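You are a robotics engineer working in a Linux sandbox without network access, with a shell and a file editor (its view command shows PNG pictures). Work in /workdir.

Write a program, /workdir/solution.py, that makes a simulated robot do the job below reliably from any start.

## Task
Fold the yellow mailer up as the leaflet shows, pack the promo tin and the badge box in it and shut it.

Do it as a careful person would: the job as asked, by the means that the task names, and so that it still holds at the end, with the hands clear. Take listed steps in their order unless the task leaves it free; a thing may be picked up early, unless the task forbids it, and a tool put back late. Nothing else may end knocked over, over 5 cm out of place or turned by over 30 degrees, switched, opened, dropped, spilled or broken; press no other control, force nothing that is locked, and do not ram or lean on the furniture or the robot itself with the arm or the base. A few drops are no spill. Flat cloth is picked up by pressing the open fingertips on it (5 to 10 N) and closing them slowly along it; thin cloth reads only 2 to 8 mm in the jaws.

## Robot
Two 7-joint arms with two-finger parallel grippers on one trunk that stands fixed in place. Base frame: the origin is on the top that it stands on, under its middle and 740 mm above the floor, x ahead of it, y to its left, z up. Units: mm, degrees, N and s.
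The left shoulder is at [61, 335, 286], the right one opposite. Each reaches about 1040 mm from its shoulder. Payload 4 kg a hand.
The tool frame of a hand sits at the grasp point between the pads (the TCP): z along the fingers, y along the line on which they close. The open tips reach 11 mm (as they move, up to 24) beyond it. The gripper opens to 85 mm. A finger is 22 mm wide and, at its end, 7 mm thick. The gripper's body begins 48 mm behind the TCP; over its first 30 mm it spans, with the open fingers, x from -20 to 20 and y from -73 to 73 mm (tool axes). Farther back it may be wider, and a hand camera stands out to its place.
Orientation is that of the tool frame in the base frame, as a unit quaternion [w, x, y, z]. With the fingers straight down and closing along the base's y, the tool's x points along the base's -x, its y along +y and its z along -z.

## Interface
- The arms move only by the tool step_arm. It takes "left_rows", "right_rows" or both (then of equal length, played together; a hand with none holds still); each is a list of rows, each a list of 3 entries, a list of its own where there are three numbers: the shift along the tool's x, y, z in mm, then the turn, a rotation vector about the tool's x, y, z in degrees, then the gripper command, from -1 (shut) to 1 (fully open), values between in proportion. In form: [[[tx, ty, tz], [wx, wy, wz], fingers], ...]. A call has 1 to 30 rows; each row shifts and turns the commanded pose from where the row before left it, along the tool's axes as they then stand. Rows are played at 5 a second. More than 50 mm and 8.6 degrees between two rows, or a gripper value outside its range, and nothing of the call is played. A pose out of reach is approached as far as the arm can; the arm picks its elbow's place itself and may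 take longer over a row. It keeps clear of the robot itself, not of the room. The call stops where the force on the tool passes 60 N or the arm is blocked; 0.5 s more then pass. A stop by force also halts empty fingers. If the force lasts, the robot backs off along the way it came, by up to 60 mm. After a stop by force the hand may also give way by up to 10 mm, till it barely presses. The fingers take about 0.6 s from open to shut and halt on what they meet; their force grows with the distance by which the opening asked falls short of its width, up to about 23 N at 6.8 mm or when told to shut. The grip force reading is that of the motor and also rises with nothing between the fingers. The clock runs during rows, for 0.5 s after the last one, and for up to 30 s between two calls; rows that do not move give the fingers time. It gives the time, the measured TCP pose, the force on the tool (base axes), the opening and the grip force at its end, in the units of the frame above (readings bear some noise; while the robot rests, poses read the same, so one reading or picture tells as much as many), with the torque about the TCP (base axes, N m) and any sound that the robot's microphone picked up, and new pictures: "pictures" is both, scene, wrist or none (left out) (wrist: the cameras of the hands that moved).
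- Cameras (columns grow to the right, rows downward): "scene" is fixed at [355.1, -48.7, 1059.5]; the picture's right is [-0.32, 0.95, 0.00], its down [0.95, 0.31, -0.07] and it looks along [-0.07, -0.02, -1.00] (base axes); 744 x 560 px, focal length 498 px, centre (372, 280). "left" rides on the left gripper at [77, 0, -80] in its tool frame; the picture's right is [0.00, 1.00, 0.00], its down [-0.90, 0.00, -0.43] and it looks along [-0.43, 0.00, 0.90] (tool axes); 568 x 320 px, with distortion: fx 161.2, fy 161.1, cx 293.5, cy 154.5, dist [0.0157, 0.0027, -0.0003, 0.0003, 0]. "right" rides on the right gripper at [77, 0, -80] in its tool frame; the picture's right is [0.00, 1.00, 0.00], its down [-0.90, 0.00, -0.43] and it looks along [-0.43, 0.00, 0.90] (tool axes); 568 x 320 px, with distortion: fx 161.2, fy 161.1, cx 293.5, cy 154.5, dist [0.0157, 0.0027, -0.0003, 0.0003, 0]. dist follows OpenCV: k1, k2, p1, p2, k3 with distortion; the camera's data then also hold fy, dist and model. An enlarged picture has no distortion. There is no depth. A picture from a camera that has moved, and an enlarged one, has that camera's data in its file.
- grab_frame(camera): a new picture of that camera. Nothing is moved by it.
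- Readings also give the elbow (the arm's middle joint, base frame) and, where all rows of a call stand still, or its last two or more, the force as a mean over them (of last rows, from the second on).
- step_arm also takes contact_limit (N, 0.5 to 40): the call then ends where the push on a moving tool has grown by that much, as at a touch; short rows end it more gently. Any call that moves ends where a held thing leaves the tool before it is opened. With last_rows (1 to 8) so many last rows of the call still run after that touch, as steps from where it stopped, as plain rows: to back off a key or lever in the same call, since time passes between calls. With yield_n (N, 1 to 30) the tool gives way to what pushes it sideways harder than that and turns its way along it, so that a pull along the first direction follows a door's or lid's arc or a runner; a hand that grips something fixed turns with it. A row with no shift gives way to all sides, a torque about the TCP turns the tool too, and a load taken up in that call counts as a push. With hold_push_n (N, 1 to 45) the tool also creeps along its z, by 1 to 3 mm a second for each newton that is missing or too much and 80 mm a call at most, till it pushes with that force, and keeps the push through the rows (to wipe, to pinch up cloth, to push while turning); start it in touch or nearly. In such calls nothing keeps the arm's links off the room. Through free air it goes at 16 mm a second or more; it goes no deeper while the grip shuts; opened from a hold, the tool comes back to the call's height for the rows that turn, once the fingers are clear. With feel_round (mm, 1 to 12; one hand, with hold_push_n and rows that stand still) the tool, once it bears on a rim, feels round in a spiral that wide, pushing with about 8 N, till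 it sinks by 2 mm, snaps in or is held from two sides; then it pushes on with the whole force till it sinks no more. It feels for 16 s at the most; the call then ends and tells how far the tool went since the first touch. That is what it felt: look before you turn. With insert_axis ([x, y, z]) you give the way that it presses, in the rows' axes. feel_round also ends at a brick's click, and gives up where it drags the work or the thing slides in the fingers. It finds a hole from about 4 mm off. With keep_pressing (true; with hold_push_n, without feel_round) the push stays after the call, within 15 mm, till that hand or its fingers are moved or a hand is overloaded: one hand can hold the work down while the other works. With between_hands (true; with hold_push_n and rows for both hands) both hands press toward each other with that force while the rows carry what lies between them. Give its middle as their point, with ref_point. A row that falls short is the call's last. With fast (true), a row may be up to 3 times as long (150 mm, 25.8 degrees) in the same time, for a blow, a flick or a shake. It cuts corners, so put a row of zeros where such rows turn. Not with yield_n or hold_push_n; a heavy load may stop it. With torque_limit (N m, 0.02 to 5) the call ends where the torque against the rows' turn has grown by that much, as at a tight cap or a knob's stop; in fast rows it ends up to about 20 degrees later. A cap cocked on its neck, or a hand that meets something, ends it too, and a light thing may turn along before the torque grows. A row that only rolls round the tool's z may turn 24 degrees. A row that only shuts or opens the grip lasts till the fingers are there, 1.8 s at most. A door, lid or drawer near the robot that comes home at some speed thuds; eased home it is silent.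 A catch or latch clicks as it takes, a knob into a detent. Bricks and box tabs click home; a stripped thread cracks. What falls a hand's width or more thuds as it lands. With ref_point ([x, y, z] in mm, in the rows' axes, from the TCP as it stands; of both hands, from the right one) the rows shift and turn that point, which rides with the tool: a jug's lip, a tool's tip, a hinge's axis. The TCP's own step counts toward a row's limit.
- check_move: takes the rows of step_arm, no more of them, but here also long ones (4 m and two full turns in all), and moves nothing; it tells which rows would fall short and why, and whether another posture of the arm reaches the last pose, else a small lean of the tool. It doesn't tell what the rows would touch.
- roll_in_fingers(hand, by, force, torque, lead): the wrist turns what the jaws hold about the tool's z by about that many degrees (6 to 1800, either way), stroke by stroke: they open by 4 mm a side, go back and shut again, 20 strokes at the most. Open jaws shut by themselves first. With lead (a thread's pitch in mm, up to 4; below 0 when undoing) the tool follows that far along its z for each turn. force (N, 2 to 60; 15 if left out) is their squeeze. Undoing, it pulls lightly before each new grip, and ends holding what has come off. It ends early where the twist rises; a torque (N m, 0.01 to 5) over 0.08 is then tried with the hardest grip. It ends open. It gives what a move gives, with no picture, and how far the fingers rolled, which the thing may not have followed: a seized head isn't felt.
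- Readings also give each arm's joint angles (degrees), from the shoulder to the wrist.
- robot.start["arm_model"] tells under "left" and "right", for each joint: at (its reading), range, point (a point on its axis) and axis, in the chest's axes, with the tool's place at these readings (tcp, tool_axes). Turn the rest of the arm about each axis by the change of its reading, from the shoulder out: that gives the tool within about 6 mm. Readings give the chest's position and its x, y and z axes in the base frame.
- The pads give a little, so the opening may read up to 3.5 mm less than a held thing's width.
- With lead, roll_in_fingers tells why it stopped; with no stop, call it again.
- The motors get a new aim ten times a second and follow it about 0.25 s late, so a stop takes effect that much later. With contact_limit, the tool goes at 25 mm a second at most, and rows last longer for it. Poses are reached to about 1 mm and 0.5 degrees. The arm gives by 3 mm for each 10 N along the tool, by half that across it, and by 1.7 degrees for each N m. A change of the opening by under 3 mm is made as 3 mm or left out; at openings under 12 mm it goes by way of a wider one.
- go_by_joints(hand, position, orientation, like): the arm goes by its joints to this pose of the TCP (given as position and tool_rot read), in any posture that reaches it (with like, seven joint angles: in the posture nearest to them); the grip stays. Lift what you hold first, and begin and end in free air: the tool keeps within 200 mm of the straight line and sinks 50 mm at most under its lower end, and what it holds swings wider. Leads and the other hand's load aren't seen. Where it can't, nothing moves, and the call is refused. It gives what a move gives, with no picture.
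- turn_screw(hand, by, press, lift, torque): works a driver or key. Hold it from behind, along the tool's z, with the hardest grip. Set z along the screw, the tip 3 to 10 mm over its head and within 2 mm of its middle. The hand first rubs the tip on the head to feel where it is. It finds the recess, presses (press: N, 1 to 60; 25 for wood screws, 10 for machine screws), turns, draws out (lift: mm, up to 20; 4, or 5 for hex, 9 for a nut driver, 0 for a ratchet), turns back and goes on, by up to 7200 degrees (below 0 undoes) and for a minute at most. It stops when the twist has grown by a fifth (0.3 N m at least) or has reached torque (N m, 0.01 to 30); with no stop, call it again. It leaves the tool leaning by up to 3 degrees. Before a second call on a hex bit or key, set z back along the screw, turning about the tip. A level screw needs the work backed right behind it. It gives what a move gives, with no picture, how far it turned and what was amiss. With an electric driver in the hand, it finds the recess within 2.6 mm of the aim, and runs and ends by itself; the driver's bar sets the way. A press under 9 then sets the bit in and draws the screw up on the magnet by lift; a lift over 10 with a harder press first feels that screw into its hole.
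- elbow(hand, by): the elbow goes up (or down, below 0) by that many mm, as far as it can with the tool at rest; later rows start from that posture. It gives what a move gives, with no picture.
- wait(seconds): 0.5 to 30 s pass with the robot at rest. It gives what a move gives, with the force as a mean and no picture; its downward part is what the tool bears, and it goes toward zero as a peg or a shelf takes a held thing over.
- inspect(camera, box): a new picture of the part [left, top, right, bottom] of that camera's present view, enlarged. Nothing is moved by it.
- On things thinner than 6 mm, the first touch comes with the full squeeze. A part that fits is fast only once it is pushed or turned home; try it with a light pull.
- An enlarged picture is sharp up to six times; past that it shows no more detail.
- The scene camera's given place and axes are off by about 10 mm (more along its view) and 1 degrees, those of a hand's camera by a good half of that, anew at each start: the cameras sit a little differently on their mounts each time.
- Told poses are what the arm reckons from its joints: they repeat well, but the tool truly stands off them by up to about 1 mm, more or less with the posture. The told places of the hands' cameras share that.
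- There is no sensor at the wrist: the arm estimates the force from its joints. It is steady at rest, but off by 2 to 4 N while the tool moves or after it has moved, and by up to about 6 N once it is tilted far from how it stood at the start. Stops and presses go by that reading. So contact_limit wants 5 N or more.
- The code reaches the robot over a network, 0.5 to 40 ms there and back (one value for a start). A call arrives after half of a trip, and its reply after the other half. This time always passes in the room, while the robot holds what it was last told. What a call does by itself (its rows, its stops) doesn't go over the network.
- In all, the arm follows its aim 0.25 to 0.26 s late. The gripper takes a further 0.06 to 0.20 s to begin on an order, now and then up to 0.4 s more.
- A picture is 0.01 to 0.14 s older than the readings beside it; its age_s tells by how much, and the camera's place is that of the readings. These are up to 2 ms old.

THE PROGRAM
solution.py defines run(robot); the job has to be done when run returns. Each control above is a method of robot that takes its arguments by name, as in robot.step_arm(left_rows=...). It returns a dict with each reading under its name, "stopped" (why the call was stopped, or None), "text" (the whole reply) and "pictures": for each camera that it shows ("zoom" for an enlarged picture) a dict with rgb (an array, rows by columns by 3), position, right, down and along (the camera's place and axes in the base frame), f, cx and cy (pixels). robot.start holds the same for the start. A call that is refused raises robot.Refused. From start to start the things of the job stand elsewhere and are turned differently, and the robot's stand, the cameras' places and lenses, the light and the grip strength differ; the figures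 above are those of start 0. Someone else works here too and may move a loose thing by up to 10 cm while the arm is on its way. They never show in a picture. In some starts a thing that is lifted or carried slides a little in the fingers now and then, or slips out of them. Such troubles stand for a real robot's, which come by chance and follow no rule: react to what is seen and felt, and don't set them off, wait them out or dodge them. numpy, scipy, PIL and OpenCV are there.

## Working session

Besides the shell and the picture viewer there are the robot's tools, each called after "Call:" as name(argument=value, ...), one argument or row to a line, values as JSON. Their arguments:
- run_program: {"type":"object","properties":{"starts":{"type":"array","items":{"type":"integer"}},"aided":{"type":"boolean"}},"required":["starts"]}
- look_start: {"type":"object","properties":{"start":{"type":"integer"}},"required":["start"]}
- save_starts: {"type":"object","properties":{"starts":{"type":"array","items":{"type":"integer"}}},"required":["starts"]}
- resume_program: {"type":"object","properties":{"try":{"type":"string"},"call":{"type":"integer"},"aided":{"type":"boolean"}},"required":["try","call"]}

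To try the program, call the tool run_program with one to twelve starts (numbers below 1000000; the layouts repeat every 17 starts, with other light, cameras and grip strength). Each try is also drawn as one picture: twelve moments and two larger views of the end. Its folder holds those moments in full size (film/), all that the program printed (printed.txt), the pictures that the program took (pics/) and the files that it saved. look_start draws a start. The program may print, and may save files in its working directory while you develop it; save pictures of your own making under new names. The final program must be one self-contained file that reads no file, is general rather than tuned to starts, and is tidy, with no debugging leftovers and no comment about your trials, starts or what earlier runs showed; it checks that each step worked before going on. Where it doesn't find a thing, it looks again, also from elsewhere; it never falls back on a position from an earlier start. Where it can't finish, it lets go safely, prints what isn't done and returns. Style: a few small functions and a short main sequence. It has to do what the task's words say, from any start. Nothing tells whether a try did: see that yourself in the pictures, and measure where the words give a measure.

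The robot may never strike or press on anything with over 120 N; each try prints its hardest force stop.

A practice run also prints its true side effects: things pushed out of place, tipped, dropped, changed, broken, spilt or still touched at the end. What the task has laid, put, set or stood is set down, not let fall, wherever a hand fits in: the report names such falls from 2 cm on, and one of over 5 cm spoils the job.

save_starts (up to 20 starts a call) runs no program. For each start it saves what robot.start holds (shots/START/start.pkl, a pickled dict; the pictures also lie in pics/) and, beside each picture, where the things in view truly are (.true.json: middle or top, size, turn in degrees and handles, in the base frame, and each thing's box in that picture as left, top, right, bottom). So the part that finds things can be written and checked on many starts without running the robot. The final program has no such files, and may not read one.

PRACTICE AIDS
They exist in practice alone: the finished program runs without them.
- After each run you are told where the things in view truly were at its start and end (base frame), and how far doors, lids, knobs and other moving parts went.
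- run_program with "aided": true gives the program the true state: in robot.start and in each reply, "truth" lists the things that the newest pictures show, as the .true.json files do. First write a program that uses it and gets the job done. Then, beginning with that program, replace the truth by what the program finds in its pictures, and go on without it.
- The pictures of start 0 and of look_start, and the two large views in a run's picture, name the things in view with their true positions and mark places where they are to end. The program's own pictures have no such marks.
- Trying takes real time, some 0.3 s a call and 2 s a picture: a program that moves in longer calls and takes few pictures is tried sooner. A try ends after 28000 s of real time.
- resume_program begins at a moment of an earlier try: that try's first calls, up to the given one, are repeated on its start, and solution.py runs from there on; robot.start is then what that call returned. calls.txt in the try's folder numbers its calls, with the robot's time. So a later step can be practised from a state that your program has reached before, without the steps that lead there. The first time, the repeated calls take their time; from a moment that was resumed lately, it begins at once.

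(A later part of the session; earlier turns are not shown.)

```bash
cd /workdir && cat src/c_steps.py
```

```text
# ---------------------------------------------------------------- folding

def wall_point(end, angle, along, inward=0, y=0):
    """A point on the front (end = 1) or back (-1) wall's plane, and that wall's inward normal."""
    normal = np.array([-end * sind(angle), 0, cosd(angle)])
    return np.array([end * (59 + along * cosd(angle)), y, 1.5 + along * sind(angle)]) + inward * normal, normal


def under_edge(edge, normal, lean, radius, depth, lowest):
    """Fingertip place at which the finger's shank bears from outside on a panel's edge."""
    up = shank(lean)
    slant = -up @ normal
    tip = edge - normal * (radius / np.sqrt(1 - min(slant, 0) ** 2) + max(0, depth * slant)) - depth * up
    return tip + up * max(0, lowest - tip[2]) / up[2]


def catch_edge(hand, hinge, outward, reach, force, **pose):
    """Press a pad against the edge of a panel that lies flat. Returns the pad's aim as seen from the hinge."""
    place = hinge + reach * outward
    hand.go(*[hand.at(*place[:2], z, rows=rows, **pose) for z, rows in ((120, 1), (15, 1), (3, 3))])
    hand.bear(-Z, 4, most=5.5)
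    hand.bear(-outward, force, give=0.45)
    return hand.aimed(pose['finger']) - hinge


def fold_front_wall(hand):
    """Lift the wall's edge by friction, get a finger under it, and fold it well past upright."""
    hinge, pose = np.array([59, 25, 1.5]), dict(yaw=90, width=30, finger=1)
    arm = catch_edge(hand, hinge, X, 69, 18 + 1.5 * hand.bot.retries, lean=(8, 0), **pose)
    hand.go(*[hand.at(*(hinge + turn(-Y, a) @ arm), lean=(8, 0), **pose) for a in range(4, 49, 4)], step=5)
    hand.go(hand.by(dx=30, dz=10), hand.at(132, 25, 4, lean=(30, 0), **pose))

    def at(angle):
        return hand.at(*under_edge(*wall_point(1, angle, 62, y=25), (30, 0), 1.5, 15, 5), lean=(30, 0), **pose)
    hand.go(*map(at, [*range(5, 121, 5), 120]), step=8)
    hand.go(*map(at, range(115, 49, -10)), step=12)
    hand.go(hand.by(dx=20, dz=20))


def drag(hand, route):
    """Take the front wall and draw the mailer over the table through the poses of the route."""
    mailer = hand.bot.mailer

    def at(angle, width=0, rows=1):
        return hand.at(*wall_point(1, angle, 36, y=-35)[0], 90, (90 - angle, 0), width, rows=rows)
    hand.go(hand.at(120, -35, 130, 90, (28, 0), 40), hand.at(100, -35, 80, 90, (28, 0), 40), at(62, 40))
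    hand.go(at(62, rows=5))
    if hand.read('width') < 1:
        raise Trouble('the fingers missed the front wall')
    hand.go(at(70), at(80), at(90), step=5)
    way = []
    for mailer.pose in route:
        way.append(at(90))
    hand.go(*way, step=12)
    hand.go(*[hand.at(59 + 2.2 * k, -35, 37.5, 90, width=2.4 * k + 2) for k in range(1, 11)])
    hand.go(hand.by(width=40, rows=2), hand.by(dz=130, width=40))


def fold_back_wall(hand):
    """Lift the tuck flap where it overhangs the table; the stiff lid takes the back wall along."""
    hand.go(hand.at(-100, 220, 200), hand.at(-254, 120, 60, 0, (0, 60)), hand.at(-254, 110, -16, 0, (0, 65)))

    def at(angle):
        lean = (-35 * max(angle, 0) / 116, 65 - 25 * max(angle, 0) / 116)
        return hand.at(*under_edge(*wall_point(-1, angle, 195, y=77), lean, 11, 28, -99), 0, lean)
    hand.go(at(-2), step=10)
    hand.go(*map(at, [*range(4, 113, 4), 112]), step=15)
    hand.go(*map(at, range(105, 34, -10)), step=20)
    hand.go(hand.by(dy=100))


def fold_ear(hand, end):
    """Sweep the ear round from behind till it nearly lies on its wall; it springs back to a right angle."""
    def at(x, y, z, lean):
        return hand.at(end * x, y, z, 0, (10 * (end < 0), lean))
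    sweep = [(122, 128, 5, 20), (100, 128, 14, 20), (75, 128, 21, 18), (55, 122, 26, 14), (48, 108, 28, 10),
             (45, 90, 33, 8), (47, 72, 35, 5), (53, 57, 31, 5), (59, 51, 26, 5)]
    hand.go(at(122, 175, 80, 20), at(122, 170, 8, 20), at(*sweep[0]))
    hand.go(*[at(*point) for point in sweep[1:]], step=8)
    hand.go(at(*sweep[-3]), at(45, 100, 50, 8), at(45, 125, 100, 10), step=15)


def raise_side(hand):
    """Curl the inner wall up by friction, get a finger under it close to its crease, and fold the outer wall up."""
    def at(y, z, lean, width=44, x=0):
        return hand.at(x, y, z, 0, (0, lean), width, -1)

    def arc(angle):
        return at(93 + 90 * cosd(angle), 1.5 + 90 * sind(angle), np.interp(angle, [45, 114], [45, 20]))
    retries = hand.bot.retries
    hinge = np.array([0 if retries % 2 else -31, 160, 1.5])  # at a tab, or else between the two
    arm = catch_edge(hand, hinge, Y, 74, 8 + 1.5 * retries, lean=(0, 8), width=30, finger=-1)
    hand.go(*[at(*(hinge + turn(X, a) @ arm)[1:], max(8, a / 2 - 7), 30, hinge[0]) for a in range(4, 65, 4)], step=5)
    hand.go(hand.by(dy=35, dz=15), at(250, 40, 35), at(238, 8, 37))
    hand.go(at(200, 7.5, 42), at(189, 11, 45), *map(arc, range(10, 115, 4)), step=8)
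    hand.go(*map(arc, range(102, 51, -10)), step=20)
    hand.go(hand.by(dy=50, dz=55))


def brace_walls(helper, hand):
    """Stand the front and back walls up and leave `hand` holding both, a fingertip on each of its ears."""
    def grip(x, z, width, rows=1):
        return helper.at(x, 50, z, 90, (0, 12), width, rows=rows)
    helper.go(grip(80, 170, 64), grip(80, 33, 64))
    helper.go(*[grip(59 + 21 * k, 33, 8 + 56 * k) for k in np.linspace(1, 0, 9)], grip(59, 31, 0, 4), step=6)
    if helper.read('width') < 1:
        raise Trouble('the fingers missed the front wall')
    start = hand.bot.mailer.shape['back wall']

    def at(angle, sink, y=96):
        return hand.at(*(wall_point(-1, angle, 52.6, 44, y)[0] - sink * Z), 90, (5, 10), 18, -1)
    hand.spot = None
    hand.go(hand.up_to(130))
    hand.go(at(start, -55), at(start, -20), at(start, -6))
    height = hand.aim[2]
    hand.press(12)
    sink = height - hand.aim[2] - 6
    # The finger draws the ear inward on the way, or the ear would come down on the side wall.
    hand.go(*[at(a, np.interp(a, [start, 60, 90], [sink, 4, 1.5]), np.interp(a, [start, 72], [96, 88]))
              for a in np.linspace(start + 3, 88, 17)], step=4)
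    hand.go(hand.at(-2.5, 88, 48, 90, (5, 10), 18, rows=4), step=3)
    hand.press(12)
    helper.go(helper.by(width=24, rows=4), helper.by(dz=140, width=24))
    park(helper)
    height = hand.measured()[2]  # give a little: walls that lean in would be in the way of the side wall's top
    for _ in range(16):
        if hand.measured()[2] < height + 2:
            hand.go(hand.by(dz=1, rows=2))


def crease_top(hand):
    """Stand the outer wall up and break the crease along its top."""
    def at(y, z, lean):
        return hand.at(8, y, z, 0, (3, lean))
    hand.go(at(215, 170, 28), at(200, 58, 28), at(165, 58, 28))
    hand.go(at(137, 77, 20), at(112, 85, 12), at(89, 82, 5), at(82, 79, 0), at(79, 74, 0), at(77, 69, 0), step=6)
    hand.go(at(76, 63, 0), at(76, 59, 0), at(76, 75, 0), step=6)
    hand.go(at(90, 90, 5), at(130, 95, 15), at(180, 90, 20), step=12)


def roll_side(hand):
    """Roll the inner wall in with one finger, pinch it to the outer wall, and draw its tabs down into the slots."""
    def at(y, z, width, lean, rows=2):
        return hand.at(8, y, z, 0, (3, lean), width, 1, rows)
    hand.go(at(178, 82, 70, 20, 4), step=12)
    hand.go(*[at(*point) for point in (
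        (150, 88, 70, 20), (120, 98, 70, 16), (90, 100, 72, 14), (62, 93, 74, 14), (48, 81, 76, 15), (43, 69, 76, 15),
        (41, 60, 62, 14), (41, 48, 57, 8), (45, 36, 52, 3), (51, 25, 46, 0), (59, 18, 38, 0), (66, 16, 30, 0),
        (74, 16, 21, 0), (80, 16, 15, 0), (85, 16, 10, 0))], step=6)
    hand.go(hand.at(8, 89.7, 16, 0, (3, 0), rows=6))
    hand.bear(-Z, 32, most=19)
    hand.go((hand.measured(), 0, 3))
    hand.go(hand.at(8, 89.7, 14, 0, (3, 0), 18, rows=4), *[hand.at(8, 99, z, 0, (3, 0), 50, -1, 4) for z in (25, 95)])


def seat_tabs(hand, clicks):
    """Press on the wall's top, and over each tab as long as fewer than `clicks` have been heard."""
    for x in (6, 31, -31):
        hand.go(hand.up_to(85), hand.at(x, 89, 90, 0, (3, 0), rows=4), hand.at(x, 89, 72, 0, (3, 0), rows=2))
        hand.press(35)
        hand.spot = 'wall top'
        if hand.bot.clicks >= clicks:
            return


# ---------------------------------------------------------------- packing

STEEPEST = 24  # leaning more than this toward its camera, a hand does not fit into the tray


def grasp_height(lean):
    return 1 + 11 * sind(lean)


def holding(hand, pose, height, lean, width=0, roll=0, rows=1):
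    """The waypoint for a grasp of an item at that pose and height, rolled about its length."""
    axes, origin = frame(pose)
    axes = axes @ turn(X, roll * hand.side)
    tip = origin + height * Z + grasp_height(lean) * axes[:, 2]
    return hand.stance(tip, axes @ tool_axes([0, 0, 0, 0, lean, 0])), width, rows


def choose_grasp(hand, item):
    """The heading, and the lean along the item, that keep the wrist off the shoulder and the camera off the tray."""
    def cost(grasp):
        heading, lean = grasp
        stance = holding(hand, (*item.pose[:2], heading), 0, lean)[0]
        wrist, (x, y, _) = hand.wrist(stance), hand.local(stance[:3] + tool_axes(stance) @ [77, 0, -104])
        cramped = max(0, abs(np.linalg.norm(wrist) - 480) - 218)
        in_the_way = abs(x) < 110 and abs(y) < 130 + 40 * (x < 0)
        twist = abs(off_heading(heading, bearing(wrist)))
        return lean + twist / 10 + 4 * cramped + 100 * (lean > STEEPEST) + 300 * in_the_way
    return min(((item.pose[2] + flip, lean) for flip in (0, 180) for lean in range(12, 41, 4)), key=cost)


def slide_tray(hand, shift):
    """Draw the tray sideways with a finger that reaches into it, above the items."""
    def at(y, z=40):
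        return hand.at(-12 + (z - 40) / 4, y * np.sign(shift), z, 0, (12, 0))
    other = hand.bot.other(hand)
    other.go(other.by(dy=max(0, -shift)))
    hand.go(at(40, 150), at(40))
    hand.go(at(76 + abs(shift)), step=10)
    hand.bot.mailer.pose[:2] += shift * hand.axes()[0][:2, 1]
    hand.go(at(40), at(40, 150))
    park(hand)
    park(other)
    look(hand)


def make_room(hand, item):
    """If the item lies too close to the tray for the open hand, draw the tray away from it."""
    if hand.local(frame(item.pose)[1])[1] < 180:
        park(hand)
        look_at(hand, item)
        x, y, _ = hand.local(frame(item.pose)[1])
        if y < 90 * (abs(x) < 60):
            raise Trouble(f'the {hand.name} hand cannot get at the {item.name}')
        if y < 180:
            slide_tray(hand, y - 205)


def pick(hand, item):
    """Come down on the item, looking at it on the way, and lift it. Returns the hand's lean."""
    def at(height, width=80, rows=1):
        item.pose[2] = heading + off_heading(item.pose[2], heading, 180)
        return holding(hand, item.pose, height, lean, width, rows=rows)
    for _ in range(6):
        make_room(hand, item)
        heading, lean = choose_grasp(hand, item)
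        hand.go(hand.up_to(110), at(170), at(100))
        if look_at(hand, item) < 15:
            hand.go(at(35))
            if look_at(hand, item) < 5:
                break
    else:
        raise Trouble(f'the {item.name} does not stay put')
    hand.go(at(25), at(0, rows=3), at(0, item.size[1] + 12, 3), at(0, 0, 4))
    if abs(hand.read('width') - item.size[1]) > 5:
        raise Trouble(f'the fingers missed the {item.name}')
    hand.load, hand.trail = item, [at(1)[0]]
    hand.go(at(18, 0), step=9)
    return lean


def open_and_rise(hand):
    hand.load = None
    hand.go(hand.by(width=80, rows=4), hand.by(dz=110, width=80))


def turn_outward(hand, lean):
    """Set the item down again with its length turned away from the shoulder, so that it can be taken more upright."""
    item, start = hand.load, hand.load.pose
    change = np.clip(off_heading(bearing(start - hand.shoulder), start[2]), -50, 50) * Z
    hand.go(*[holding(hand, start + k * change, 18, lean) for k in (0.33, 0.67, 1)])
    hand.go(holding(hand, start + change, 1, lean), step=6)
    item.pose = start + change
    open_and_rise(hand)


def on_mailer(hand, x, y, yaw=0):
    return hand.at(x, y, 0, yaw)[0][[0, 1, 3]]


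def carry(hand, lean):
    """Bring the item low over the table to the side of the tray; the camera swings round clear of the lid."""
    start = np.array([*hand.load.pose[:2], hand.unwrap(hand.load.pose[2])])
    beside, near = on_mailer(hand, 45, 255, -90), on_mailer(hand, 25, 190)
    hand.go(*[holding(hand, start + (beside - start) * np.minimum(1, [2 * k, 2 * k, k]), 25, lean)
              for k in np.linspace(0, 1, 11)[1:]],
            *[holding(hand, beside + (near - beside) * k, 25 + 8 * k, lean, roll=18 * k)
              for k in np.linspace(0, 1, 6)[1:]], step=20)


def grasp_offset(hand, lean):
    """How far the carried item's middle is ahead of the grasp. It has to lie level in the fingers still."""
    item, stance, view = copy.deepcopy(hand.load), hand.measured(), hand.view()
    axes = tool_axes(stance) @ tool_axes([0, 0, 0, 0, lean, 0]).T
    view.eye, view.axes = (view.eye - stance[:3]) @ axes + grasp_height(lean) * Z, axes.T @ view.axes
    item.pose, item.loose = np.zeros(3), set(item.shape)
    if fit(item, [view]) < 0.5 or abs(item.pose[0]) > 15 or max(map(abs, item.shape.values())) > 7:
        raise Trouble(f'the {item.name} has shifted in the fingers')
    return item.pose[0]


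def put_in(hand, lean, ahead):
    """Set the item down by the side wall, inner edge first: upright, the open hand would not fit there."""
    def at(y, height, width=0, roll=18, rows=1, x=-3.5):
        return holding(hand, on_mailer(hand, x - ahead, y), height, lean, width, roll, rows)
    item, half = hand.load, hand.load.size[1] / 2
    y, low, wide = 69 - half, 3.5 + half * sind(18), 2 * half + 12
    hand.go(at(160, 82, x=0), at(y - 5, 82, x=0), at(y - 4, 70), at(y, 30), at(y, low, rows=4), step=20)
    hand.go(at(y, low, wide, rows=5))
    hand.load, item.pose = None, on_mailer(hand, -3.5, y)
    hand.go(at(y - 23, 82, wide, rows=6), at(30, 130, wide, 0, x=30))


def put_back(hand):
    """Take the item back along its way and set it down, or note where it has slipped out."""
    item, hand.load = hand.load, None
    if hand.read('width') > item.size[1] - 8:
        reached = np.linalg.norm(hand.trail - hand.aim, axis=1).argmin()
        hand.go(*[(stance, 0, 1) for stance in hand.trail[reached::-1]])
        open_and_rise(hand)
    else:
        item.pose = hand.aim[[0, 1, 3]]
        hand.go((hand.aim + [*(shank(hand.aim[4:]) * max(0, 110 - hand.aim[2])), 0, 0, 0], 0, 1))


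# ---------------------------------------------------------------- shutting

def fold_tuck(hand):
    """Grip the tuck flap from the side and roll it forward over its crease."""
    def at(angle, y=50, width=0, rows=1):
        return hand.at(-59 + 42 * sind(angle), y, 179.5 + 42 * cosd(angle), angle - 90, (0, 90), width, rows=rows)
    start = max(0, hand.bot.mailer.shape['tuck flap'])
    hand.go(hand.at(0, 240, 220, -90, width=30), at(start, 170, 30), at(start, 50, 30), at(start, rows=5))
    hand.go(*map(at, [*np.arange(start + 5, 116, 5), *range(110, 59, -5)]))
    hand.go(at(60, width=24, rows=4), at(60, 160, 24))


def fold_wing(hand):
    """Sweep the wing round from behind, then pinch it onto the lid; it springs back to a right angle."""
    def at(x, y, width=0, rows=1):
        return hand.at(x, y, 122, -90, (0, 80), width, -1, rows)
    hand.go(at(-20, 200), at(-88, 185), at(-88, 120))
    hand.go(*[at(*point) for point in (
        (-62, 118), (-45, 115), (-30, 107), (-21, 95), (-18, 78), (-22, 63), (-31, 52))], step=8)
    hand.go(at(-20, 75), at(-20, 120))
    pinch = [at(*point, 2) for point in ((-24, 115, 50), (-24, 85, 48), (-27, 68, 40), (-34, 55, 32), (-44, 47, 20),
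                                         (-50, 44, 12), (-56, 44, 5))]
    hand.go(*pinch, pinch[-1], step=8)
    pinched = hand.read('width')
    hand.go(*pinch[-3::-1], at(-24, 170, 50), step=15)
    if not 5 < pinched < 14:
        raise Trouble('the wing did not fold onto the lid')


def lower_lid(hand):
    """Straddle the lid's ridge: one finger brings the lid down, the other guides the tuck behind the front wall."""
    def on_panel(hinge, angle, along, off=1.5):
        return hinge + [along * sind(angle) - off * cosd(angle), along * cosd(angle) + off * sind(angle)]

    def at(point, width=85, lean=0, rows=1):
        return hand.at(point[0], 0, point[1], 90, (lean, 0), width, -1, rows)

    def straddle(lid, tuck, down, width):
        """The front pad `down` mm from the ridge on the flap, the back one on the lid."""
        front = on_panel(on_panel(hinge, lid, 115, 0), lid + tuck, down)
        slant = np.degrees(np.arcsin((front - on_panel(hinge, lid, 0)) @ [cosd(lid), -sind(lid)] / width))
        return at(on_panel(front, lid + slant, -width, 0), width, lid + slant - 90, 2)
    hinge = np.array([-59, 64.5])
    hand.go(hand.at(40, 220, 260, 90, width=85), at((-74, 260)), at((-74, 165)))
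    hand.go(*[at(on_panel(hinge, a, 100 - a / 6), 85, -max(0, a - 15) * 0.75) for a in range(0, 49, 4)], step=10)
    if np.linalg.norm(hand.read('wrist_force')) > 25:
        raise Trouble('the lid is caught')
    hand.go(*[straddle(*pose) for pose in (
        (48, 35, 45, 66), (48, 50, 45, 66), (48, 65, 45, 66), (48, 80, 45, 66), (48, 95, 45, 66), (49, 106, 45, 61),
        (50, 116, 45, 56), (55, 117, 45, 56), (60, 117, 44, 56), (64, 116, 42, 56), (68, 113, 35, 56),
        (73, 108, 26, 56))], step=5)
    hand.go(*[at(on_panel(hinge, a, along), 75, 0, 2) for a, along in ((76, 65), (82, 80), (87, 85), (90, 85))], step=5)
    hand.press(6)
    hand.go(hand.by(dz=10), step=2)
    hand.go(hand.up_to(150))
```

```bash
cd /workdir && cat src/a_arms.py
```

```text
"""Fold the yellow mailer, pack the promo tin and the badge box in it, and shut it.

Places on the mailer are given in its own frame: the origin is under the middle of its floor, x points from the
lid to the front wall, z up. Each step is written for a hand on the +y side; the other hand mirrors it.
"""
import copy
import re
from contextlib import suppress

import cv2
import numpy as np
from scipy.spatial.transform import Rotation

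X, Y, Z = np.eye(3)
TIP = 24.0         # shut fingertips beyond the TCP
WRIST = 333.5      # wrist joint behind the shut fingertips
UPPER_ARM = 420.0
BASE = (0, 0, 0)   # the robot's own frame, as a pose


class Trouble(Exception):
    """A step could not be done."""


def sind(a):
    return np.sin(np.radians(a))


def cosd(a):
    return np.cos(np.radians(a))


def bearing(vector):
    return np.degrees(np.arctan2(vector[1], vector[0]))


def off_heading(heading, other, period=360):
    return (heading - other + period / 2) % period - period / 2


def turn(axis, degrees=1):
    return Rotation.from_rotvec(np.multiply(axis, degrees), degrees=True).as_matrix()


def frame(pose):
    """Axes and origin of a thing that stands at pose = (x, y, heading)."""
    return turn(Z, pose[2]), np.array([pose[0], pose[1], 0.0])


# ---------------------------------------------------------------- hands
# A hand's stance is (fingertip x, y, z, heading of its camera side, lean of the wrist toward x, toward y).

def tool_axes(stance):
    return turn([-stance[5], stance[4], 0]) @ turn(Z, stance[3]) @ np.diag([1.0, -1.0, -1.0])


def shank(lean):
    """Direction from the fingertips to the wrist."""
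    return turn([-lean[1], lean[0], 0]) @ Z


def finger_corner(width, finger):
    """End of one pad (finger = 1 or -1), or the point between the two (0), in the tool frame."""
    return np.array([0, finger * width / 2, TIP - 57.15 + np.sqrt(57.15 ** 2 - (width / 2 - 6) ** 2)])


class Hand:
    def __init__(self, bot, name, sign):
        self.bot, self.name, self.sign = bot, name, sign
        self.side = sign  # the side of the mailer's frame that this hand works on
        self.shoulder = np.array([61, 335 * sign, 286.0])
        self.width = 85 if self.read('width') > 80 else self.read('width') * (self.read('width') > 6)
        self.aim = self.told = self.measured()
        self.mount = np.zeros(6)  # how far its camera sits off the told place
        self.spot = None  # where it holds the mailer down
        self.load, self.trail = None, []  # the item that it carries, and its way since the grasp

    def read(self, key):
        return np.array(self.bot.readings[f'{self.name}_{key}'], float)

    def view(self):
        picture = self.bot.robot.grab_frame(camera=self.name)['pictures'][self.name]
        view = View(picture, self.mount, self.read('width'))
        view.hide(self.bot.other(self).bulk())
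        return view

    def bulk(self):
        """Rings of points round the gripper, from its fingertips to the wrist."""
        stance, gap = self.measured(), self.read('width') / 2
        sections = ((0, 0, 14, gap + 12), (50, 0, 24, gap + 36), (95, 25, 75, 75), (150, 25, 75, 65),
                    (WRIST, 0, 55, 55))
        rings = [[(ahead + x * cosd(a), y * sind(a), -back) for a in range(0, 360, 30)]
                 for back, ahead, x, y in sections]
        return stance[:3] + rings @ tool_axes(stance).T

    def unwrap(self, heading):
        """The same heading within the range of the wrist."""
        return off_heading(heading, -62 * self.sign) - 62 * self.sign

    def stance(self, tip, axes):
        up = -axes[:, 2]
        lean = up[:2] * np.degrees(np.arccos(np.clip(up[2], -1, 1))) / max(np.hypot(*up[:2]), 1e-9)
        ahead = turn([lean[1], -lean[0], 0]) @ axes[:, 0]
        return np.array([*tip, self.unwrap(bearing(ahead)), *lean])

    def measured(self):
        axes = Rotation.from_quat(np.roll(self.read('tool_rot'), -1)).as_matrix()
        return self.stance(self.read('position') + TIP * axes[:, 2], axes)

    def reachable(self, stance):
        """The stance, leaning so that the arm neither stretches or folds too far nor throws its elbow back."""
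        stance = stance.copy()
        for _ in range(150):
            gap = self.wrist(stance)
            stretched = np.linalg.norm(gap) > 705
            if not stretched and np.linalg.norm(gap) > 258 and np.linalg.norm(gap - UPPER_ARM * Z) > 360:
                break
            stance[4:] += (-0.5 if stretched else 0.5) * gap[:2] / np.hypot(*gap[:2])
        return stance

    def wrist(self, stance):
        """The wrist's place, from the shoulder."""
        return stance[:3] + WRIST * shank(stance[4:]) - self.shoulder

    def axes(self, on=None):
        """This hand's (perhaps mirrored) axes on the mailer, or the plain axes of the pose `on`."""
        if on is not None:
            return frame(on)
        axes, origin = frame(self.bot.mailer.pose)
        return axes * [1, self.side, 1], origin

    def at(self, x, y, z, yaw=0, lean=(0, 0), width=0, finger=0, rows=1, on=None):
        """A waypoint that puts the fingertips, or one pad's end, at (x, y, z)."""
        axes, origin = self.axes(on)
        ahead = axes @ [cosd(yaw), sind(yaw), 0]
        heading = self.unwrap(bearing(ahead))
        stance = np.array([*(origin + axes @ [x, y, z]), heading, *(axes[:2, :2] @ lean)])
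        stance[:3] += tool_axes(stance) @ (TIP * Z - finger_corner(width, finger * np.linalg.det(axes)))
        return stance, width, rows

    def by(self, dx=0, dy=0, dz=0, width=None, rows=1):
        """A waypoint that is shifted from the present aim."""
        shift = self.axes()[0] @ [dx, dy, dz]
        return self.aim + [*shift, 0, 0, 0], self.width if width is None else width, rows

    def up_to(self, z):
        return self.by(dz=max(0, z - self.aim[2]))

    def local(self, point):
        """A point of the base frame in this hand's axes on the mailer."""
        axes, origin = self.axes()
        return (point - origin) @ axes

    def aimed(self, finger):
        """Where a pad's end is told to be, on the mailer."""
        corner = finger_corner(self.width, finger * self.side) - TIP * Z
        return self.local(self.aim[:3] + tool_axes(self.aim) @ corner)

    def track(self, waypoints, step):
        """The (stance, width) of each row through the waypoints, at most `step` mm apart."""
        track, last = [], self.aim
        for stance, width, rows in waypoints:
            while True:
                way = [self.reachable(between) for between in np.linspace(last, stance, rows + 1)]
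                strides = np.linalg.norm(np.diff(way, axis=0).reshape(-1, 2, 3), axis=2) / [step, 6]
                if strides.max() < 1.001:
                    break
                rows = int(np.ceil(rows * strides.max() - 0.001))
            track += [(between, width) for between in way[1:]]
            last = stance
        return track

    def go(self, *waypoints, step=30):
        """Move through the waypoints, and go on from where the hand stands if a call ends early."""
        track, setbacks = self.track(waypoints, step), 0
        self.trail += [stance for stance, _ in track]
        while track:
            done = self.bot.play(self, track[:30])
            if done == len(track[:30]):
                track = track[done:]
            elif (setbacks := setbacks + 1) < 6:
                track = self.track([(*row, 1) for row in track[done:]], step)
            else:
                raise Trouble(f'the {self.name} hand does not get on')

    def rows(self, track):
        """The rows of step_arm that follow a list of (stance, width)."""
        rows = []
        for stance, width in track:
            old, new = tool_axes(self.told), tool_axes(stance)
            shift = old.T @ (stance[:3] - TIP * new[:, 2] - self.told[:3] + TIP * old[:, 2])
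            twist = Rotation.from_matrix(old.T @ new).as_rotvec(degrees=True)
            rows.append([shift.tolist(), twist.tolist(), min(1.0, width / 42.5 - 1)])
            self.aim = self.told = stance
            self.width = width
        return rows

    def bear(self, direction, force, give=0.3, most=25):
        """Feel along the direction till the push has grown by `force`; False if nothing is met within `most` mm."""
        direction, start, gone = np.array(direction, float), self.read('wrist_force'), 0
        while True:
            felt = self.axes()[0].T @ (self.read('wrist_force') - start)
            push = -felt @ direction
            if push > force - max(1, 0.08 * force):
                return True
            if gone >= most:
                return False
            advance = min(max((force - push) * give, 0.6), most - gone + 0.01)
            sideways = (felt + push * direction) * [0.3, 0.3, 0] * (push > 5)
            self.go(self.by(*(advance * direction + sideways), rows=2), step=4)
            gone += advance

    def press(self, force):
        if not self.bear(-Z, force, most=25 + 0.5 * force):
            raise Trouble(f'the {self.name} hand found nothing to press on')

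    def home(self):
        """Go to a posture from which the wrist can turn both ways."""
        stance = self.at(420, 260 * self.sign, 250, on=BASE)[0]
        orientation = np.roll(Rotation.from_matrix(tool_axes(stance)).as_quat(), 1)
        with suppress(self.bot.robot.Refused):
            self.bot.readings.update(self.bot.robot.go_by_joints(
                hand=self.name, position=(stance[:3] + TIP * Z).tolist(), orientation=orientation.tolist(),
                like=[0, 20, -20, 88, 8, 75, -20]))
            self.aim = self.told = self.measured()


class Bot:
    def __init__(self, robot):
        self.robot, self.readings = robot, dict(robot.start)
        self.hands = [Hand(self, 'left', 1), Hand(self, 'right', -1)]
        self.mailer, self.items = Mailer(), things_to_pack()
        self.table_end, self.first_sight = None, []
        self.clicks = self.retries = 0

    def other(self, hand):
        return self.hands[hand is self.hands[0]]

    def play(self, hand, track):
        """Play one call and return the number of rows that are done.

        A stop resets both arms' commands to where they stand, so the other hand renews its press in the next call.
        """
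        rows, other = {hand.name + '_rows': hand.rows(track)}, self.other(hand)
        if other.told is not other.aim:
            rows[other.name + '_rows'] = other.rows([(other.aim, other.width)] * len(track))
        try:
            reply = self.robot.step_arm(**rows)
        except self.robot.Refused as refusal:
            reply = dict(text='', stopped=str(refusal))
        self.readings.update(reply)
        self.clicks += reply['text'].count('click')
        short = re.search(r'out of reach.*?row (\d+)', reply['text'])
        if not reply['stopped'] and not short:
            return len(track)
        hand.aim = hand.told = hand.measured()
        if not reply['stopped']:
            with suppress(self.robot.Refused):
                self.readings.update(self.robot.elbow(hand=hand.name, by=-60 if hand.read('elbow')[2] > 350 else 80))
            return int(short[1]) - 1
        other.told = other.measured()
        if 'held thing left' in reply['stopped']:
            done = int(re.search(r'row (\d+)', reply['stopped'])[1]) - 1
            if track[done][1] > 0:  # the open fingers only brushed the card
                return done
        raise Trouble(f'the {hand.name} hand was {reply["stopped"]}')
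```

```bash
cd /workdir && cat src/b_look.py src/b_plan.py; cat src/z_dev.py; cat mk.sh iss.sh mkexp.sh
```

```text
# ---------------------------------------------------------------- looking and holding

SPOTS = {  # where shut fingers hold the mailer down: their way there, heading, lean and force
    'blank': ([(-30, 15, 150), (-30, 15, 25), (-30, 15, 8)], 170, (0, 5), 42),
    'front corner': ([(33, 70, 150), (33, 70, 25), (33, 70, 8)], 0, (15, 0), 30),
    'between ears': ([(0, 62, 150), (0, 62, 25), (0, 62, 8)], 0, (0, 9), 28),
    'floor': ([(0, 45, 150), (0, 45, 25), (0, 45, 8)], 0, (0, 5), 28),
    'wall top': ([(6, 89, 110), (6, 89, 85), (6, 89, 72)], 0, (3, 0), 35),
    'between items': ([(45, 60, 150), (45, 0, 100), (38, 0, 78), (20, 0, 40), (16, 0, 26)], 0, (15, 10), 35),
    'rim': ([(5, 170, 122), (5, 120, 100), (5, 89, 92), (5, 89, 81)], -90, (0, 85), 25)}


def park(hand):
    """Up and out to the hand's own side, from where its camera sees the mailer."""
    place = hand.at(-20, 220, 200)
    if hand.side == hand.sign:  # the blank is not turned yet
        place = hand.at(370, hand.bot.mailer.pose[1] + 280 * hand.sign, 190, on=BASE)
    hand.go(hand.up_to(170), place)
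    swing, tilt = hand.read('joint angles')[:2]
    if abs(swing) > 110 or tilt < 0:  # the elbow has gone over the top
        hand.home()
        hand.go(place)
    hand.told = np.array([*hand.measured()[:3], *hand.told[3:]])  # small errors add up over many rows


def release(hand):
    if hand.spot:
        (way, yaw, lean, _), hand.spot = SPOTS[hand.spot], None
        hand.go(hand.at(*way[-1], yaw, lean, rows=3), *[hand.at(*point, yaw, lean) for point in way[-2::-1]])
        park(hand)


def hold(hand, spot):
    """Hold the mailer down with this hand alone, and see with the other one that it is still in its place."""
    if hand.spot != spot:
        bot, (way, yaw, lean, force) = hand.bot, SPOTS[spot]
        for each in bot.hands:
            release(each)
        hand.spot = spot
        hand.go(*[hand.at(*point, yaw, lean) for point in way[:-1]], hand.at(*way[-1], yaw, lean, rows=3))
        hand.press(force)
        if look(bot.other(hand)) > 12 or not hand.spot:
            raise Trouble('the mailer has moved')


def let_go(bot):
    """Set down what is carried and draw both hands back."""
    for hand in sorted(bot.hands, key=lambda hand: bool(hand.spot)):
        for _ in range(2):
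            try:
                if hand.load:
                    put_back(hand)
                elif hand.spot:
                    release(hand)
                elif np.linalg.norm(hand.aim[:2] - bot.mailer.pose[:2]) < 200 or hand.aim[2] < 100:
                    opened = max(hand.width, hand.read('width') + 25)
                    hand.go(hand.by(width=min(85, opened), rows=4))
                    hand.go((hand.aim + [*(90 * shank(hand.aim[4:])), 0, 0, 0], hand.width, 1), step=12)
                park(hand)
                break
            except Trouble:
                continue


def overview(hand, z):
    """Pictures of the whole table, with the camera turned three ways."""
    views = []
    for x, y, heading in ((260, 30, -90), (285, 0, 0), (250, 250, 90)):
        hand.go(hand.at(x, y * hand.sign - 40, z, heading * hand.sign, on=BASE))
        views.append(hand.view())
    return views


def find_anywhere(thing, views):
    """Search the whole table for a thing; returns how well it matches."""
    if thing.name == 'mailer':
        grids = [(range(100, 441, 20), range(-260, 261, 20), range(a, a + 60, 6)) for a in range(-180, 180, 60)]
    else:
        grids = [(range(-20, 461, 10), range(y, y + 310, 10), range(0, 180, 20)) for y in (-450, -150, 150)]
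    return best_fit(thing, views, [search(thing, views, *grid) for grid in grids])


def follow(thing, views, headings, least=0.5):
    """Find a thing again at its last place, or else near it; False if it isn't there."""
    last, shape = thing.pose.copy(), dict(thing.shape)
    if fit(thing, views) > 0.7:
        return True
    thing.pose, thing.shape = last, dict(shape)
    near = search(thing, views, *(last[:2, None] + np.arange(-120, 121, 8)), last[2] + np.array(headings))
    if best_fit(thing, views, [last, near]) > least:
        return True
    thing.pose, thing.shape = last, shape
    return False


def follow_folds(mailer, views, expected, creases, least):
    """Find the mailer again, with the creases at any angle; False if it isn't there."""
    for _ in range(2):
        last, mailer.shape = mailer.pose, dict(expected)
        for crease in [*creases] * 2:
            sweep(mailer, views, crease)
        if not follow(mailer, views, range(-36, 37, 6), least):
            return False
        if not creases or np.linalg.norm(mailer.pose - last) < 6:
            break
    return True


def look_round(hand, thing):
    """With both hands free, search for a thing from high above."""
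    let_go(hand.bot)
    hand.go(hand.up_to(310))
    heading, share = thing.pose[2], find_anywhere(thing, overview(hand, 310))
    thing.pose[2] = heading + off_heading(thing.pose[2], heading)
    park(hand)
    if share < 0.4:
        raise Trouble(f'the {thing.name} is nowhere to be seen')


def look(hand, creases=None):
    """Measure the mailer anew, with the creases that should now have the given angles. Returns how far it has moved."""
    mailer, creases = hand.bot.mailer, creases or {}
    last, expected = mailer.pose.copy(), {**mailer.shape, **creases, 'floor': 0}
    mailer.loose |= set(creases)
    for lost in (False, True):
        if lost:
            mailer.shape = dict(expected)
            look_round(hand, mailer)
        views = [hand.view()]
        for tipped, least in ((0, 0.55), (43, 0.55), (0, 0.4)):  # the lid's weight can tip it back till it is held down
            if follow_folds(mailer, views, {**expected, 'floor': tipped}, creases, least):
                return np.linalg.norm(mailer.pose[:2] - last[:2])
    raise Trouble('the mailer does not look as it should')


def look_at(hand, item):
    """Measure an item on the table anew. Returns how far it has moved."""
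    last = item.pose.copy()
    item.shape, item.loose = dict(height=0.0, pitch=0.0), set()
    if not follow(item, [hand.view()], range(-90, 90, 10)):
        look_round(hand, item)
        return np.inf
    return np.linalg.norm(item.pose[:2] - last[:2]) + 0.5 * abs(off_heading(item.pose[2], last[2], 180))


def plan_turn(start, sense, x_end, items):
    """Poses that turn the blank to face the robot and keep it as clear of the items and the arms' feet as can be."""
    outline = both_sides((62, 143), (56, 93), (56, 226), (-56, 226), (-56, 93), (-61, 143), (-120, 143), (-175, 135),
                         (-210, 135), (-238, 80), (-297, 77))
    finger_room = [both_sides((14, 272), (-14, 272)), both_sides((140, 190), (105, 190))]
    discs = [(61, 335, 50), (61, -335, 50)]
    for item in items:
        axes, origin = frame(item.pose)
        end = (item.size[0] - item.size[1]) / 2 * axes[:, 0]
        discs += [(*(origin + k * end)[:2], 0.62 * item.size[1]) for k in (-1, 0, 1)]
    discs = np.array(discs)
    grid = np.array([(x, y) for x in np.arange(x_end, min(start[0], x_end) - 30, -10) for y in range(-200, 121, 10)])

    def crowding(polygons, headings):
        free = np.ones((800, 800), np.uint8)
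        for polygon in polygons:
            cv2.fillPoly(free, [np.int32(polygon) + 400], 0)
        room = cv2.distanceTransform(free, cv2.DIST_L2, 5) - cv2.distanceTransform(1 - free, cv2.DIST_L2, 5)
        for heading in headings:
            cells = np.clip((discs[:, :2] - grid[:, None]) @ turn(Z, heading)[:2, :2] + 400, 0, 799).astype(int)
            yield (np.maximum(0, 20 + discs[:, 2] - room[cells[..., 1], cells[..., 0]]) ** 2).sum(1)
    headings = np.linspace(start[2], 180 * sense, 37)[1:]
    travel = ((grid[:, None] - grid) ** 2).sum(2) / 4
    cost, parents = ((grid - start[:2]) ** 2).sum(1) / 4, []
    for crowd in crowding([outline], headings[:-1]):
        options = (cost + crowd)[:, None] + travel
        parents.append(options.argmin(0))
        cost = options.min(0)
    cost += 10 * next(crowding([outline, *finger_room], headings[-1:]))
    cost += 1e5 * (x_end - grid[:, 0]) + 0.2 * grid[:, 1] ** 2
    cells = [cost.argmin()]
    for parent in parents[::-1]:
        cells.insert(0, parent[cells[0]])
    return np.column_stack([grid[cells], headings])


# ---- dev
import sys,pickle,json
LOG=open('log.txt','w'); T={}; SEEN=set(); SHOTS=[]
def log(*a): print(*a,file=LOG,flush=True)
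def note(r):
    if 'truth' not in r: return
    SEEN.clear()
    for t in r.get('truth',[]):
        n=t['name'].replace('yellow mailer ','')
        if n in T and n in('yellow mailer','promo tin','badge box') and np.linalg.norm(np.subtract(t['centre'],T[n]['centre']))>12 and abs(t['centre'][2]-T[n]['centre'][2])<3 and t['centre'][2]<15: log('   JUMP',n,T[n]['centre'],T[n]['yaw'],'->',t['centre'],t['yaw'])
        T[n]=t; SEEN.add(n)
fv=lambda v:'['+' '.join(f'{x:.1f}' for x in v)+']'
SHOWN={}
def angles(bot,everything=False):
    ab=lambda n:''.join(w[0] for w in n.split()) if ' ' in n else n
    o=[]
    for n in sorted(SEEN):
        if 'now' in T[n] and (abs(T[n]['now']-SHOWN.get(n,0))>2.5 or everything and abs(T[n]['now'])>2): SHOWN[n]=T[n]['now']; o.append(f"{ab(n)}={T[n]['now']:.0f}")
    if 'yellow mailer' in SEEN:
        m=T['yellow mailer']; A,c=frame(bot.mailer.pose); d=A.T@(np.array(m['centre'])-c); da=(m['yaw']-90-bot.mailer.pose[2]+90)%180-90
        if np.hypot(*d[:2])>1.5 or abs(da)>1 or m['tilt']: o.append(f"M[{d[0]:.0f},{d[1]:.0f},{d[2]:.0f}|{da:.0f}|{m['tilt']}]")
    return ' '.join(o)
def caller():
    f=sys._getframe(2); names=[]
    while f.f_code.co_name in('play','go','bear','press','wrapped','catch_edge','<lambda>'): names.append(f.f_code.co_name); f=f.f_back
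    return f"{f.f_code.co_name}+{f.f_lineno-f.f_code.co_firstlineno}",names
def line(tag,h,extra=''):
    J=h.read('joint angles'); bot=h.bot; A,c=h.axes(); o=bot.other(h); fo=o.axes()[0].T@o.read('wrist_force')
    log(f"#{CALLS[0]}",tag,f"{h.name[0].upper()}{fv(A.T@(h.measured()[:3]-c))} F{fv(A.T@h.read('wrist_force'))}"+(f" w{h.read('width')}" if h.read('width')>.5 else ''),f"({fo[2]:.0f})" if np.linalg.norm(fo)>5 else '','E'+fv(h.measured()-h.reachable(h.aim)) if tag.startswith(('park','raise_side+8')) or VERBOSE else '',extra,angles(bot),"J"+str(J.round().astype(int).tolist()) if abs(J[6])>165 or abs(J[0])>90 or J[1]<3 or abs(J[2])>150 or abs(J[4])>150 or abs(J[5])>113 or h.read('elbow')[2]<130 else '')
CALLS=[0]; VERBOSE=[]
class Spy:
    def __init__(s,r): s.r=r; s.start=r.start; s.Refused=r.Refused; note(r.start)
    def __getattr__(s,n):
        def f(**k):
            r=getattr(s.r,n)(**k); CALLS[0]+=1; note(r)
            extra=[l for l in r['text'].split('\n') if l.strip() and not l.startswith(('stops so far','t:','left_','right_','chest','truth','stopped in')) and 'joints allow' not in l and 'picture' not in l]
            if n in('step_arm','go_by_joints','elbow') and (extra or r['stopped']): log('   !',f"t{r['t']}",(r['stopped'] or '')[:120],' | '.join(extra)[:300])
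            return r
        return f
def wrap(name):
    orig=getattr(Hand,name)
    def wrapped(h,*a,**k):
        tag,via=caller()
        try: r=orig(h,*a,**k)
        except Trouble as e:
            if 'bear' not in via: line(tag,h,'TROUBLE')
            raise
        if 'bear' not in via: line(tag,h,'' if name=='go' else f'bear {r}')
        return r
    setattr(Hand,name,wrapped)
wrap('go'); wrap('bear')
def true_pose(name): return np.array([*T[name]['centre'][:2],T[name]['yaw']-90.])
def tname(k): return k if isinstance(k,str) else ('right ' if k[1]>0 else 'left ')+k[0].replace('wing','lid wing')
def ab(n): return ''.join(w[0] for w in n.split()) if ' ' in n else n
_view=Hand.view
def view(hand):
    v=_view(hand); bot=hand.bot; p=v.picture; f=sys._getframe(1)
    while f.f_code.co_name.startswith('<'): f=f.f_back
    SHOTS.append(dict(tag=f.f_code.co_name,hand=hand.name,pic={**p,'rgb':cv2.imencode('.png',p['rgb'])[1].tobytes()},truth=dict(T),seen=set(SEEN),call=CALLS[0],width=hand.read('width'),mount=hand.mount.copy(),bulk=bot.other(hand).bulk(),
        state=[(t.pose.copy(),dict(t.shape),set(t.loose)) for t in (bot.mailer,*bot.items)]))
    pickle.dump(SHOTS[-1],open(f'shot{len(SHOTS)-1:03d}.pkl','wb'))
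    return v
Hand.view=view
_fit=fit
def fit(thing,views,*a):
    q=_fit(thing,views,*a); n='yellow mailer' if thing.name=='mailer' else thing.name; o=''
    if sys._getframe(1).f_code.co_name=='grasp_offset': o='inhand'+fv(thing.pose)
    elif n in SEEN:
        d=thing.pose-true_pose(n); d[2]=off_heading(d[2],0,360 if thing.name=='mailer' else 180); o='err'+fv(d)
    else: o='at'+fv(thing.pose)
    for k in sorted(thing.loose,key=str):
        t=T.get(tname(k),{}).get('now'); o+=f" {ab(tname(k))}{thing.shape[k]:.0f}"+(f"/{t:.0f}" if t is not None and tname(k) in SEEN and abs(t-thing.shape[k])>5 else '')
    if q>.2 or len(views)<3: log(f'== #{CALLS[0]} shot{len(SHOTS)-1} {thing.name} q{q:.2f}',o)
    return q
_let_go=let_go
def let_go(bot):
    log('LET GO',repr(sys.exc_info()[1])); _let_go(bot)
_insist=insist
def insist(bot,act,check,**k):
    log('CHECKPOINT',CALLS[0],sys._getframe(1).f_code.co_name)
    pickle.dump(dict(things=[(t.pose,t.shape,t.loose) for t in (bot.mailer,*bot.items)],hands=[(h.side,h.mount,h.spot,h.aim,h.width) for h in bot.hands],edge=bot.table_end),open(f'state{CALLS[0]}.pkl','wb'))
    def checked():
        r=check()
        if not r: log('CHECK FAILED')
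        return r
    _insist(bot,act,checked,**k)
def resumed(robot,path):
    import base64
    bot=Bot(Spy(robot)); S=pickle.loads(base64.b64decode(path)); bot.table_end=S['edge']
    for t,st in zip((bot.mailer,*bot.items),S['things']): t.pose,t.shape,t.loose=st
    for h,st in zip(bot.hands,S['hands']): h.side,h.mount,h.spot,h.aim,h.width=st; h.told=h.aim
    return bot
def zoom(bot,P,half=62,cam='scene'):
    p=bot.robot.grab_frame(camera=cam)['pictures'][cam]; A,c=frame(bot.mailer.pose); d=c+A@P-p['position']; z=d@p['along']
    u,v=p['cx']+p['f']*(d@p['right'])/z,p['cy']+p['f']*(d@p['down'])/z; h,w=p['rgb'].shape[:2]
    u=min(max(u,half),w-half); hh=half*h/w; v=min(max(v,hh),h-hh)
    bot.robot.inspect(camera=cam,box=[int(u-half),int(v-hh),int(u+half),int(v+hh)])
def exact(*names): return ' '.join(f"{T[n]['now']:.1f}" if n in SEEN else "-" for n in names)
_run=run
def run(robot): _run(Spy(robot))
# sh mk.sh [final | exp file]
S="src/a_arms.py src/b_see.py src/b_look.py src/b_plan.py src/c_steps.py src/d_job.py"
if [ "$1" = final ]; then cat $S > solution.py; else cat $S src/z_dev.py $1 > solution.py; fi; python3 -c "import ast;ast.parse(open('solution.py').read())"
# sh iss.sh NNN : issues in each try of a run
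for d in runs/$1_*; do echo "### $d $(tail -1 $d/calls.txt) | $(cat $d/printed.txt | tail -1 | cut -c1-150)"; grep -E "LET GO|CHECK FAILED|  ! |TROUBLE|J\[|JUMP (promo|badge)" $d/log.txt | grep -v "heard: click, click *$\|fold_back_wall.*J\[\|hold+.*J\[\|fold_tuck.*J\[" | cut -c1-${2:-190} | head -${3:-14}; python3 - $d <<'P'
import sys,re
L=open(sys.argv[1]+'/log.txt').read().split('\n'); best={}
for l in L:
    m=re.match(r'== #(\d+) shot(\d+) (.*?) q([\d.]+) (?:err\[(.*?)\])?',l)
    if m:
        k=(int(m[2]),m[3]); q=float(m[4])
        if k not in best or q>best[k][0]: best[k]=(q,m[5])
print('  weak:',[(k[0],k[1][:5],q,e) for k,(q,e) in best.items() if q<.66 or e and (max(abs(float(v)) for v in e.split()[:2])>3.5)])
F=[(max(abs(float(v)) for v in m[1].split()),l.split()[1]) for l in L if (m:=re.search(r' F\[(.*?)\]',l))]
print('  maxF',sorted(F)[-2:])
P
done
# sh mkexp.sh RUN N : build an experiment (src/exp.py) with S = checkpoint state N of RUN
(echo "S='$(base64 -w0 runs/$1/state$2.pkl)'"; cat src/exp.py) > /tmp/exp_full.py; sh mk.sh /tmp/exp_full.py
```

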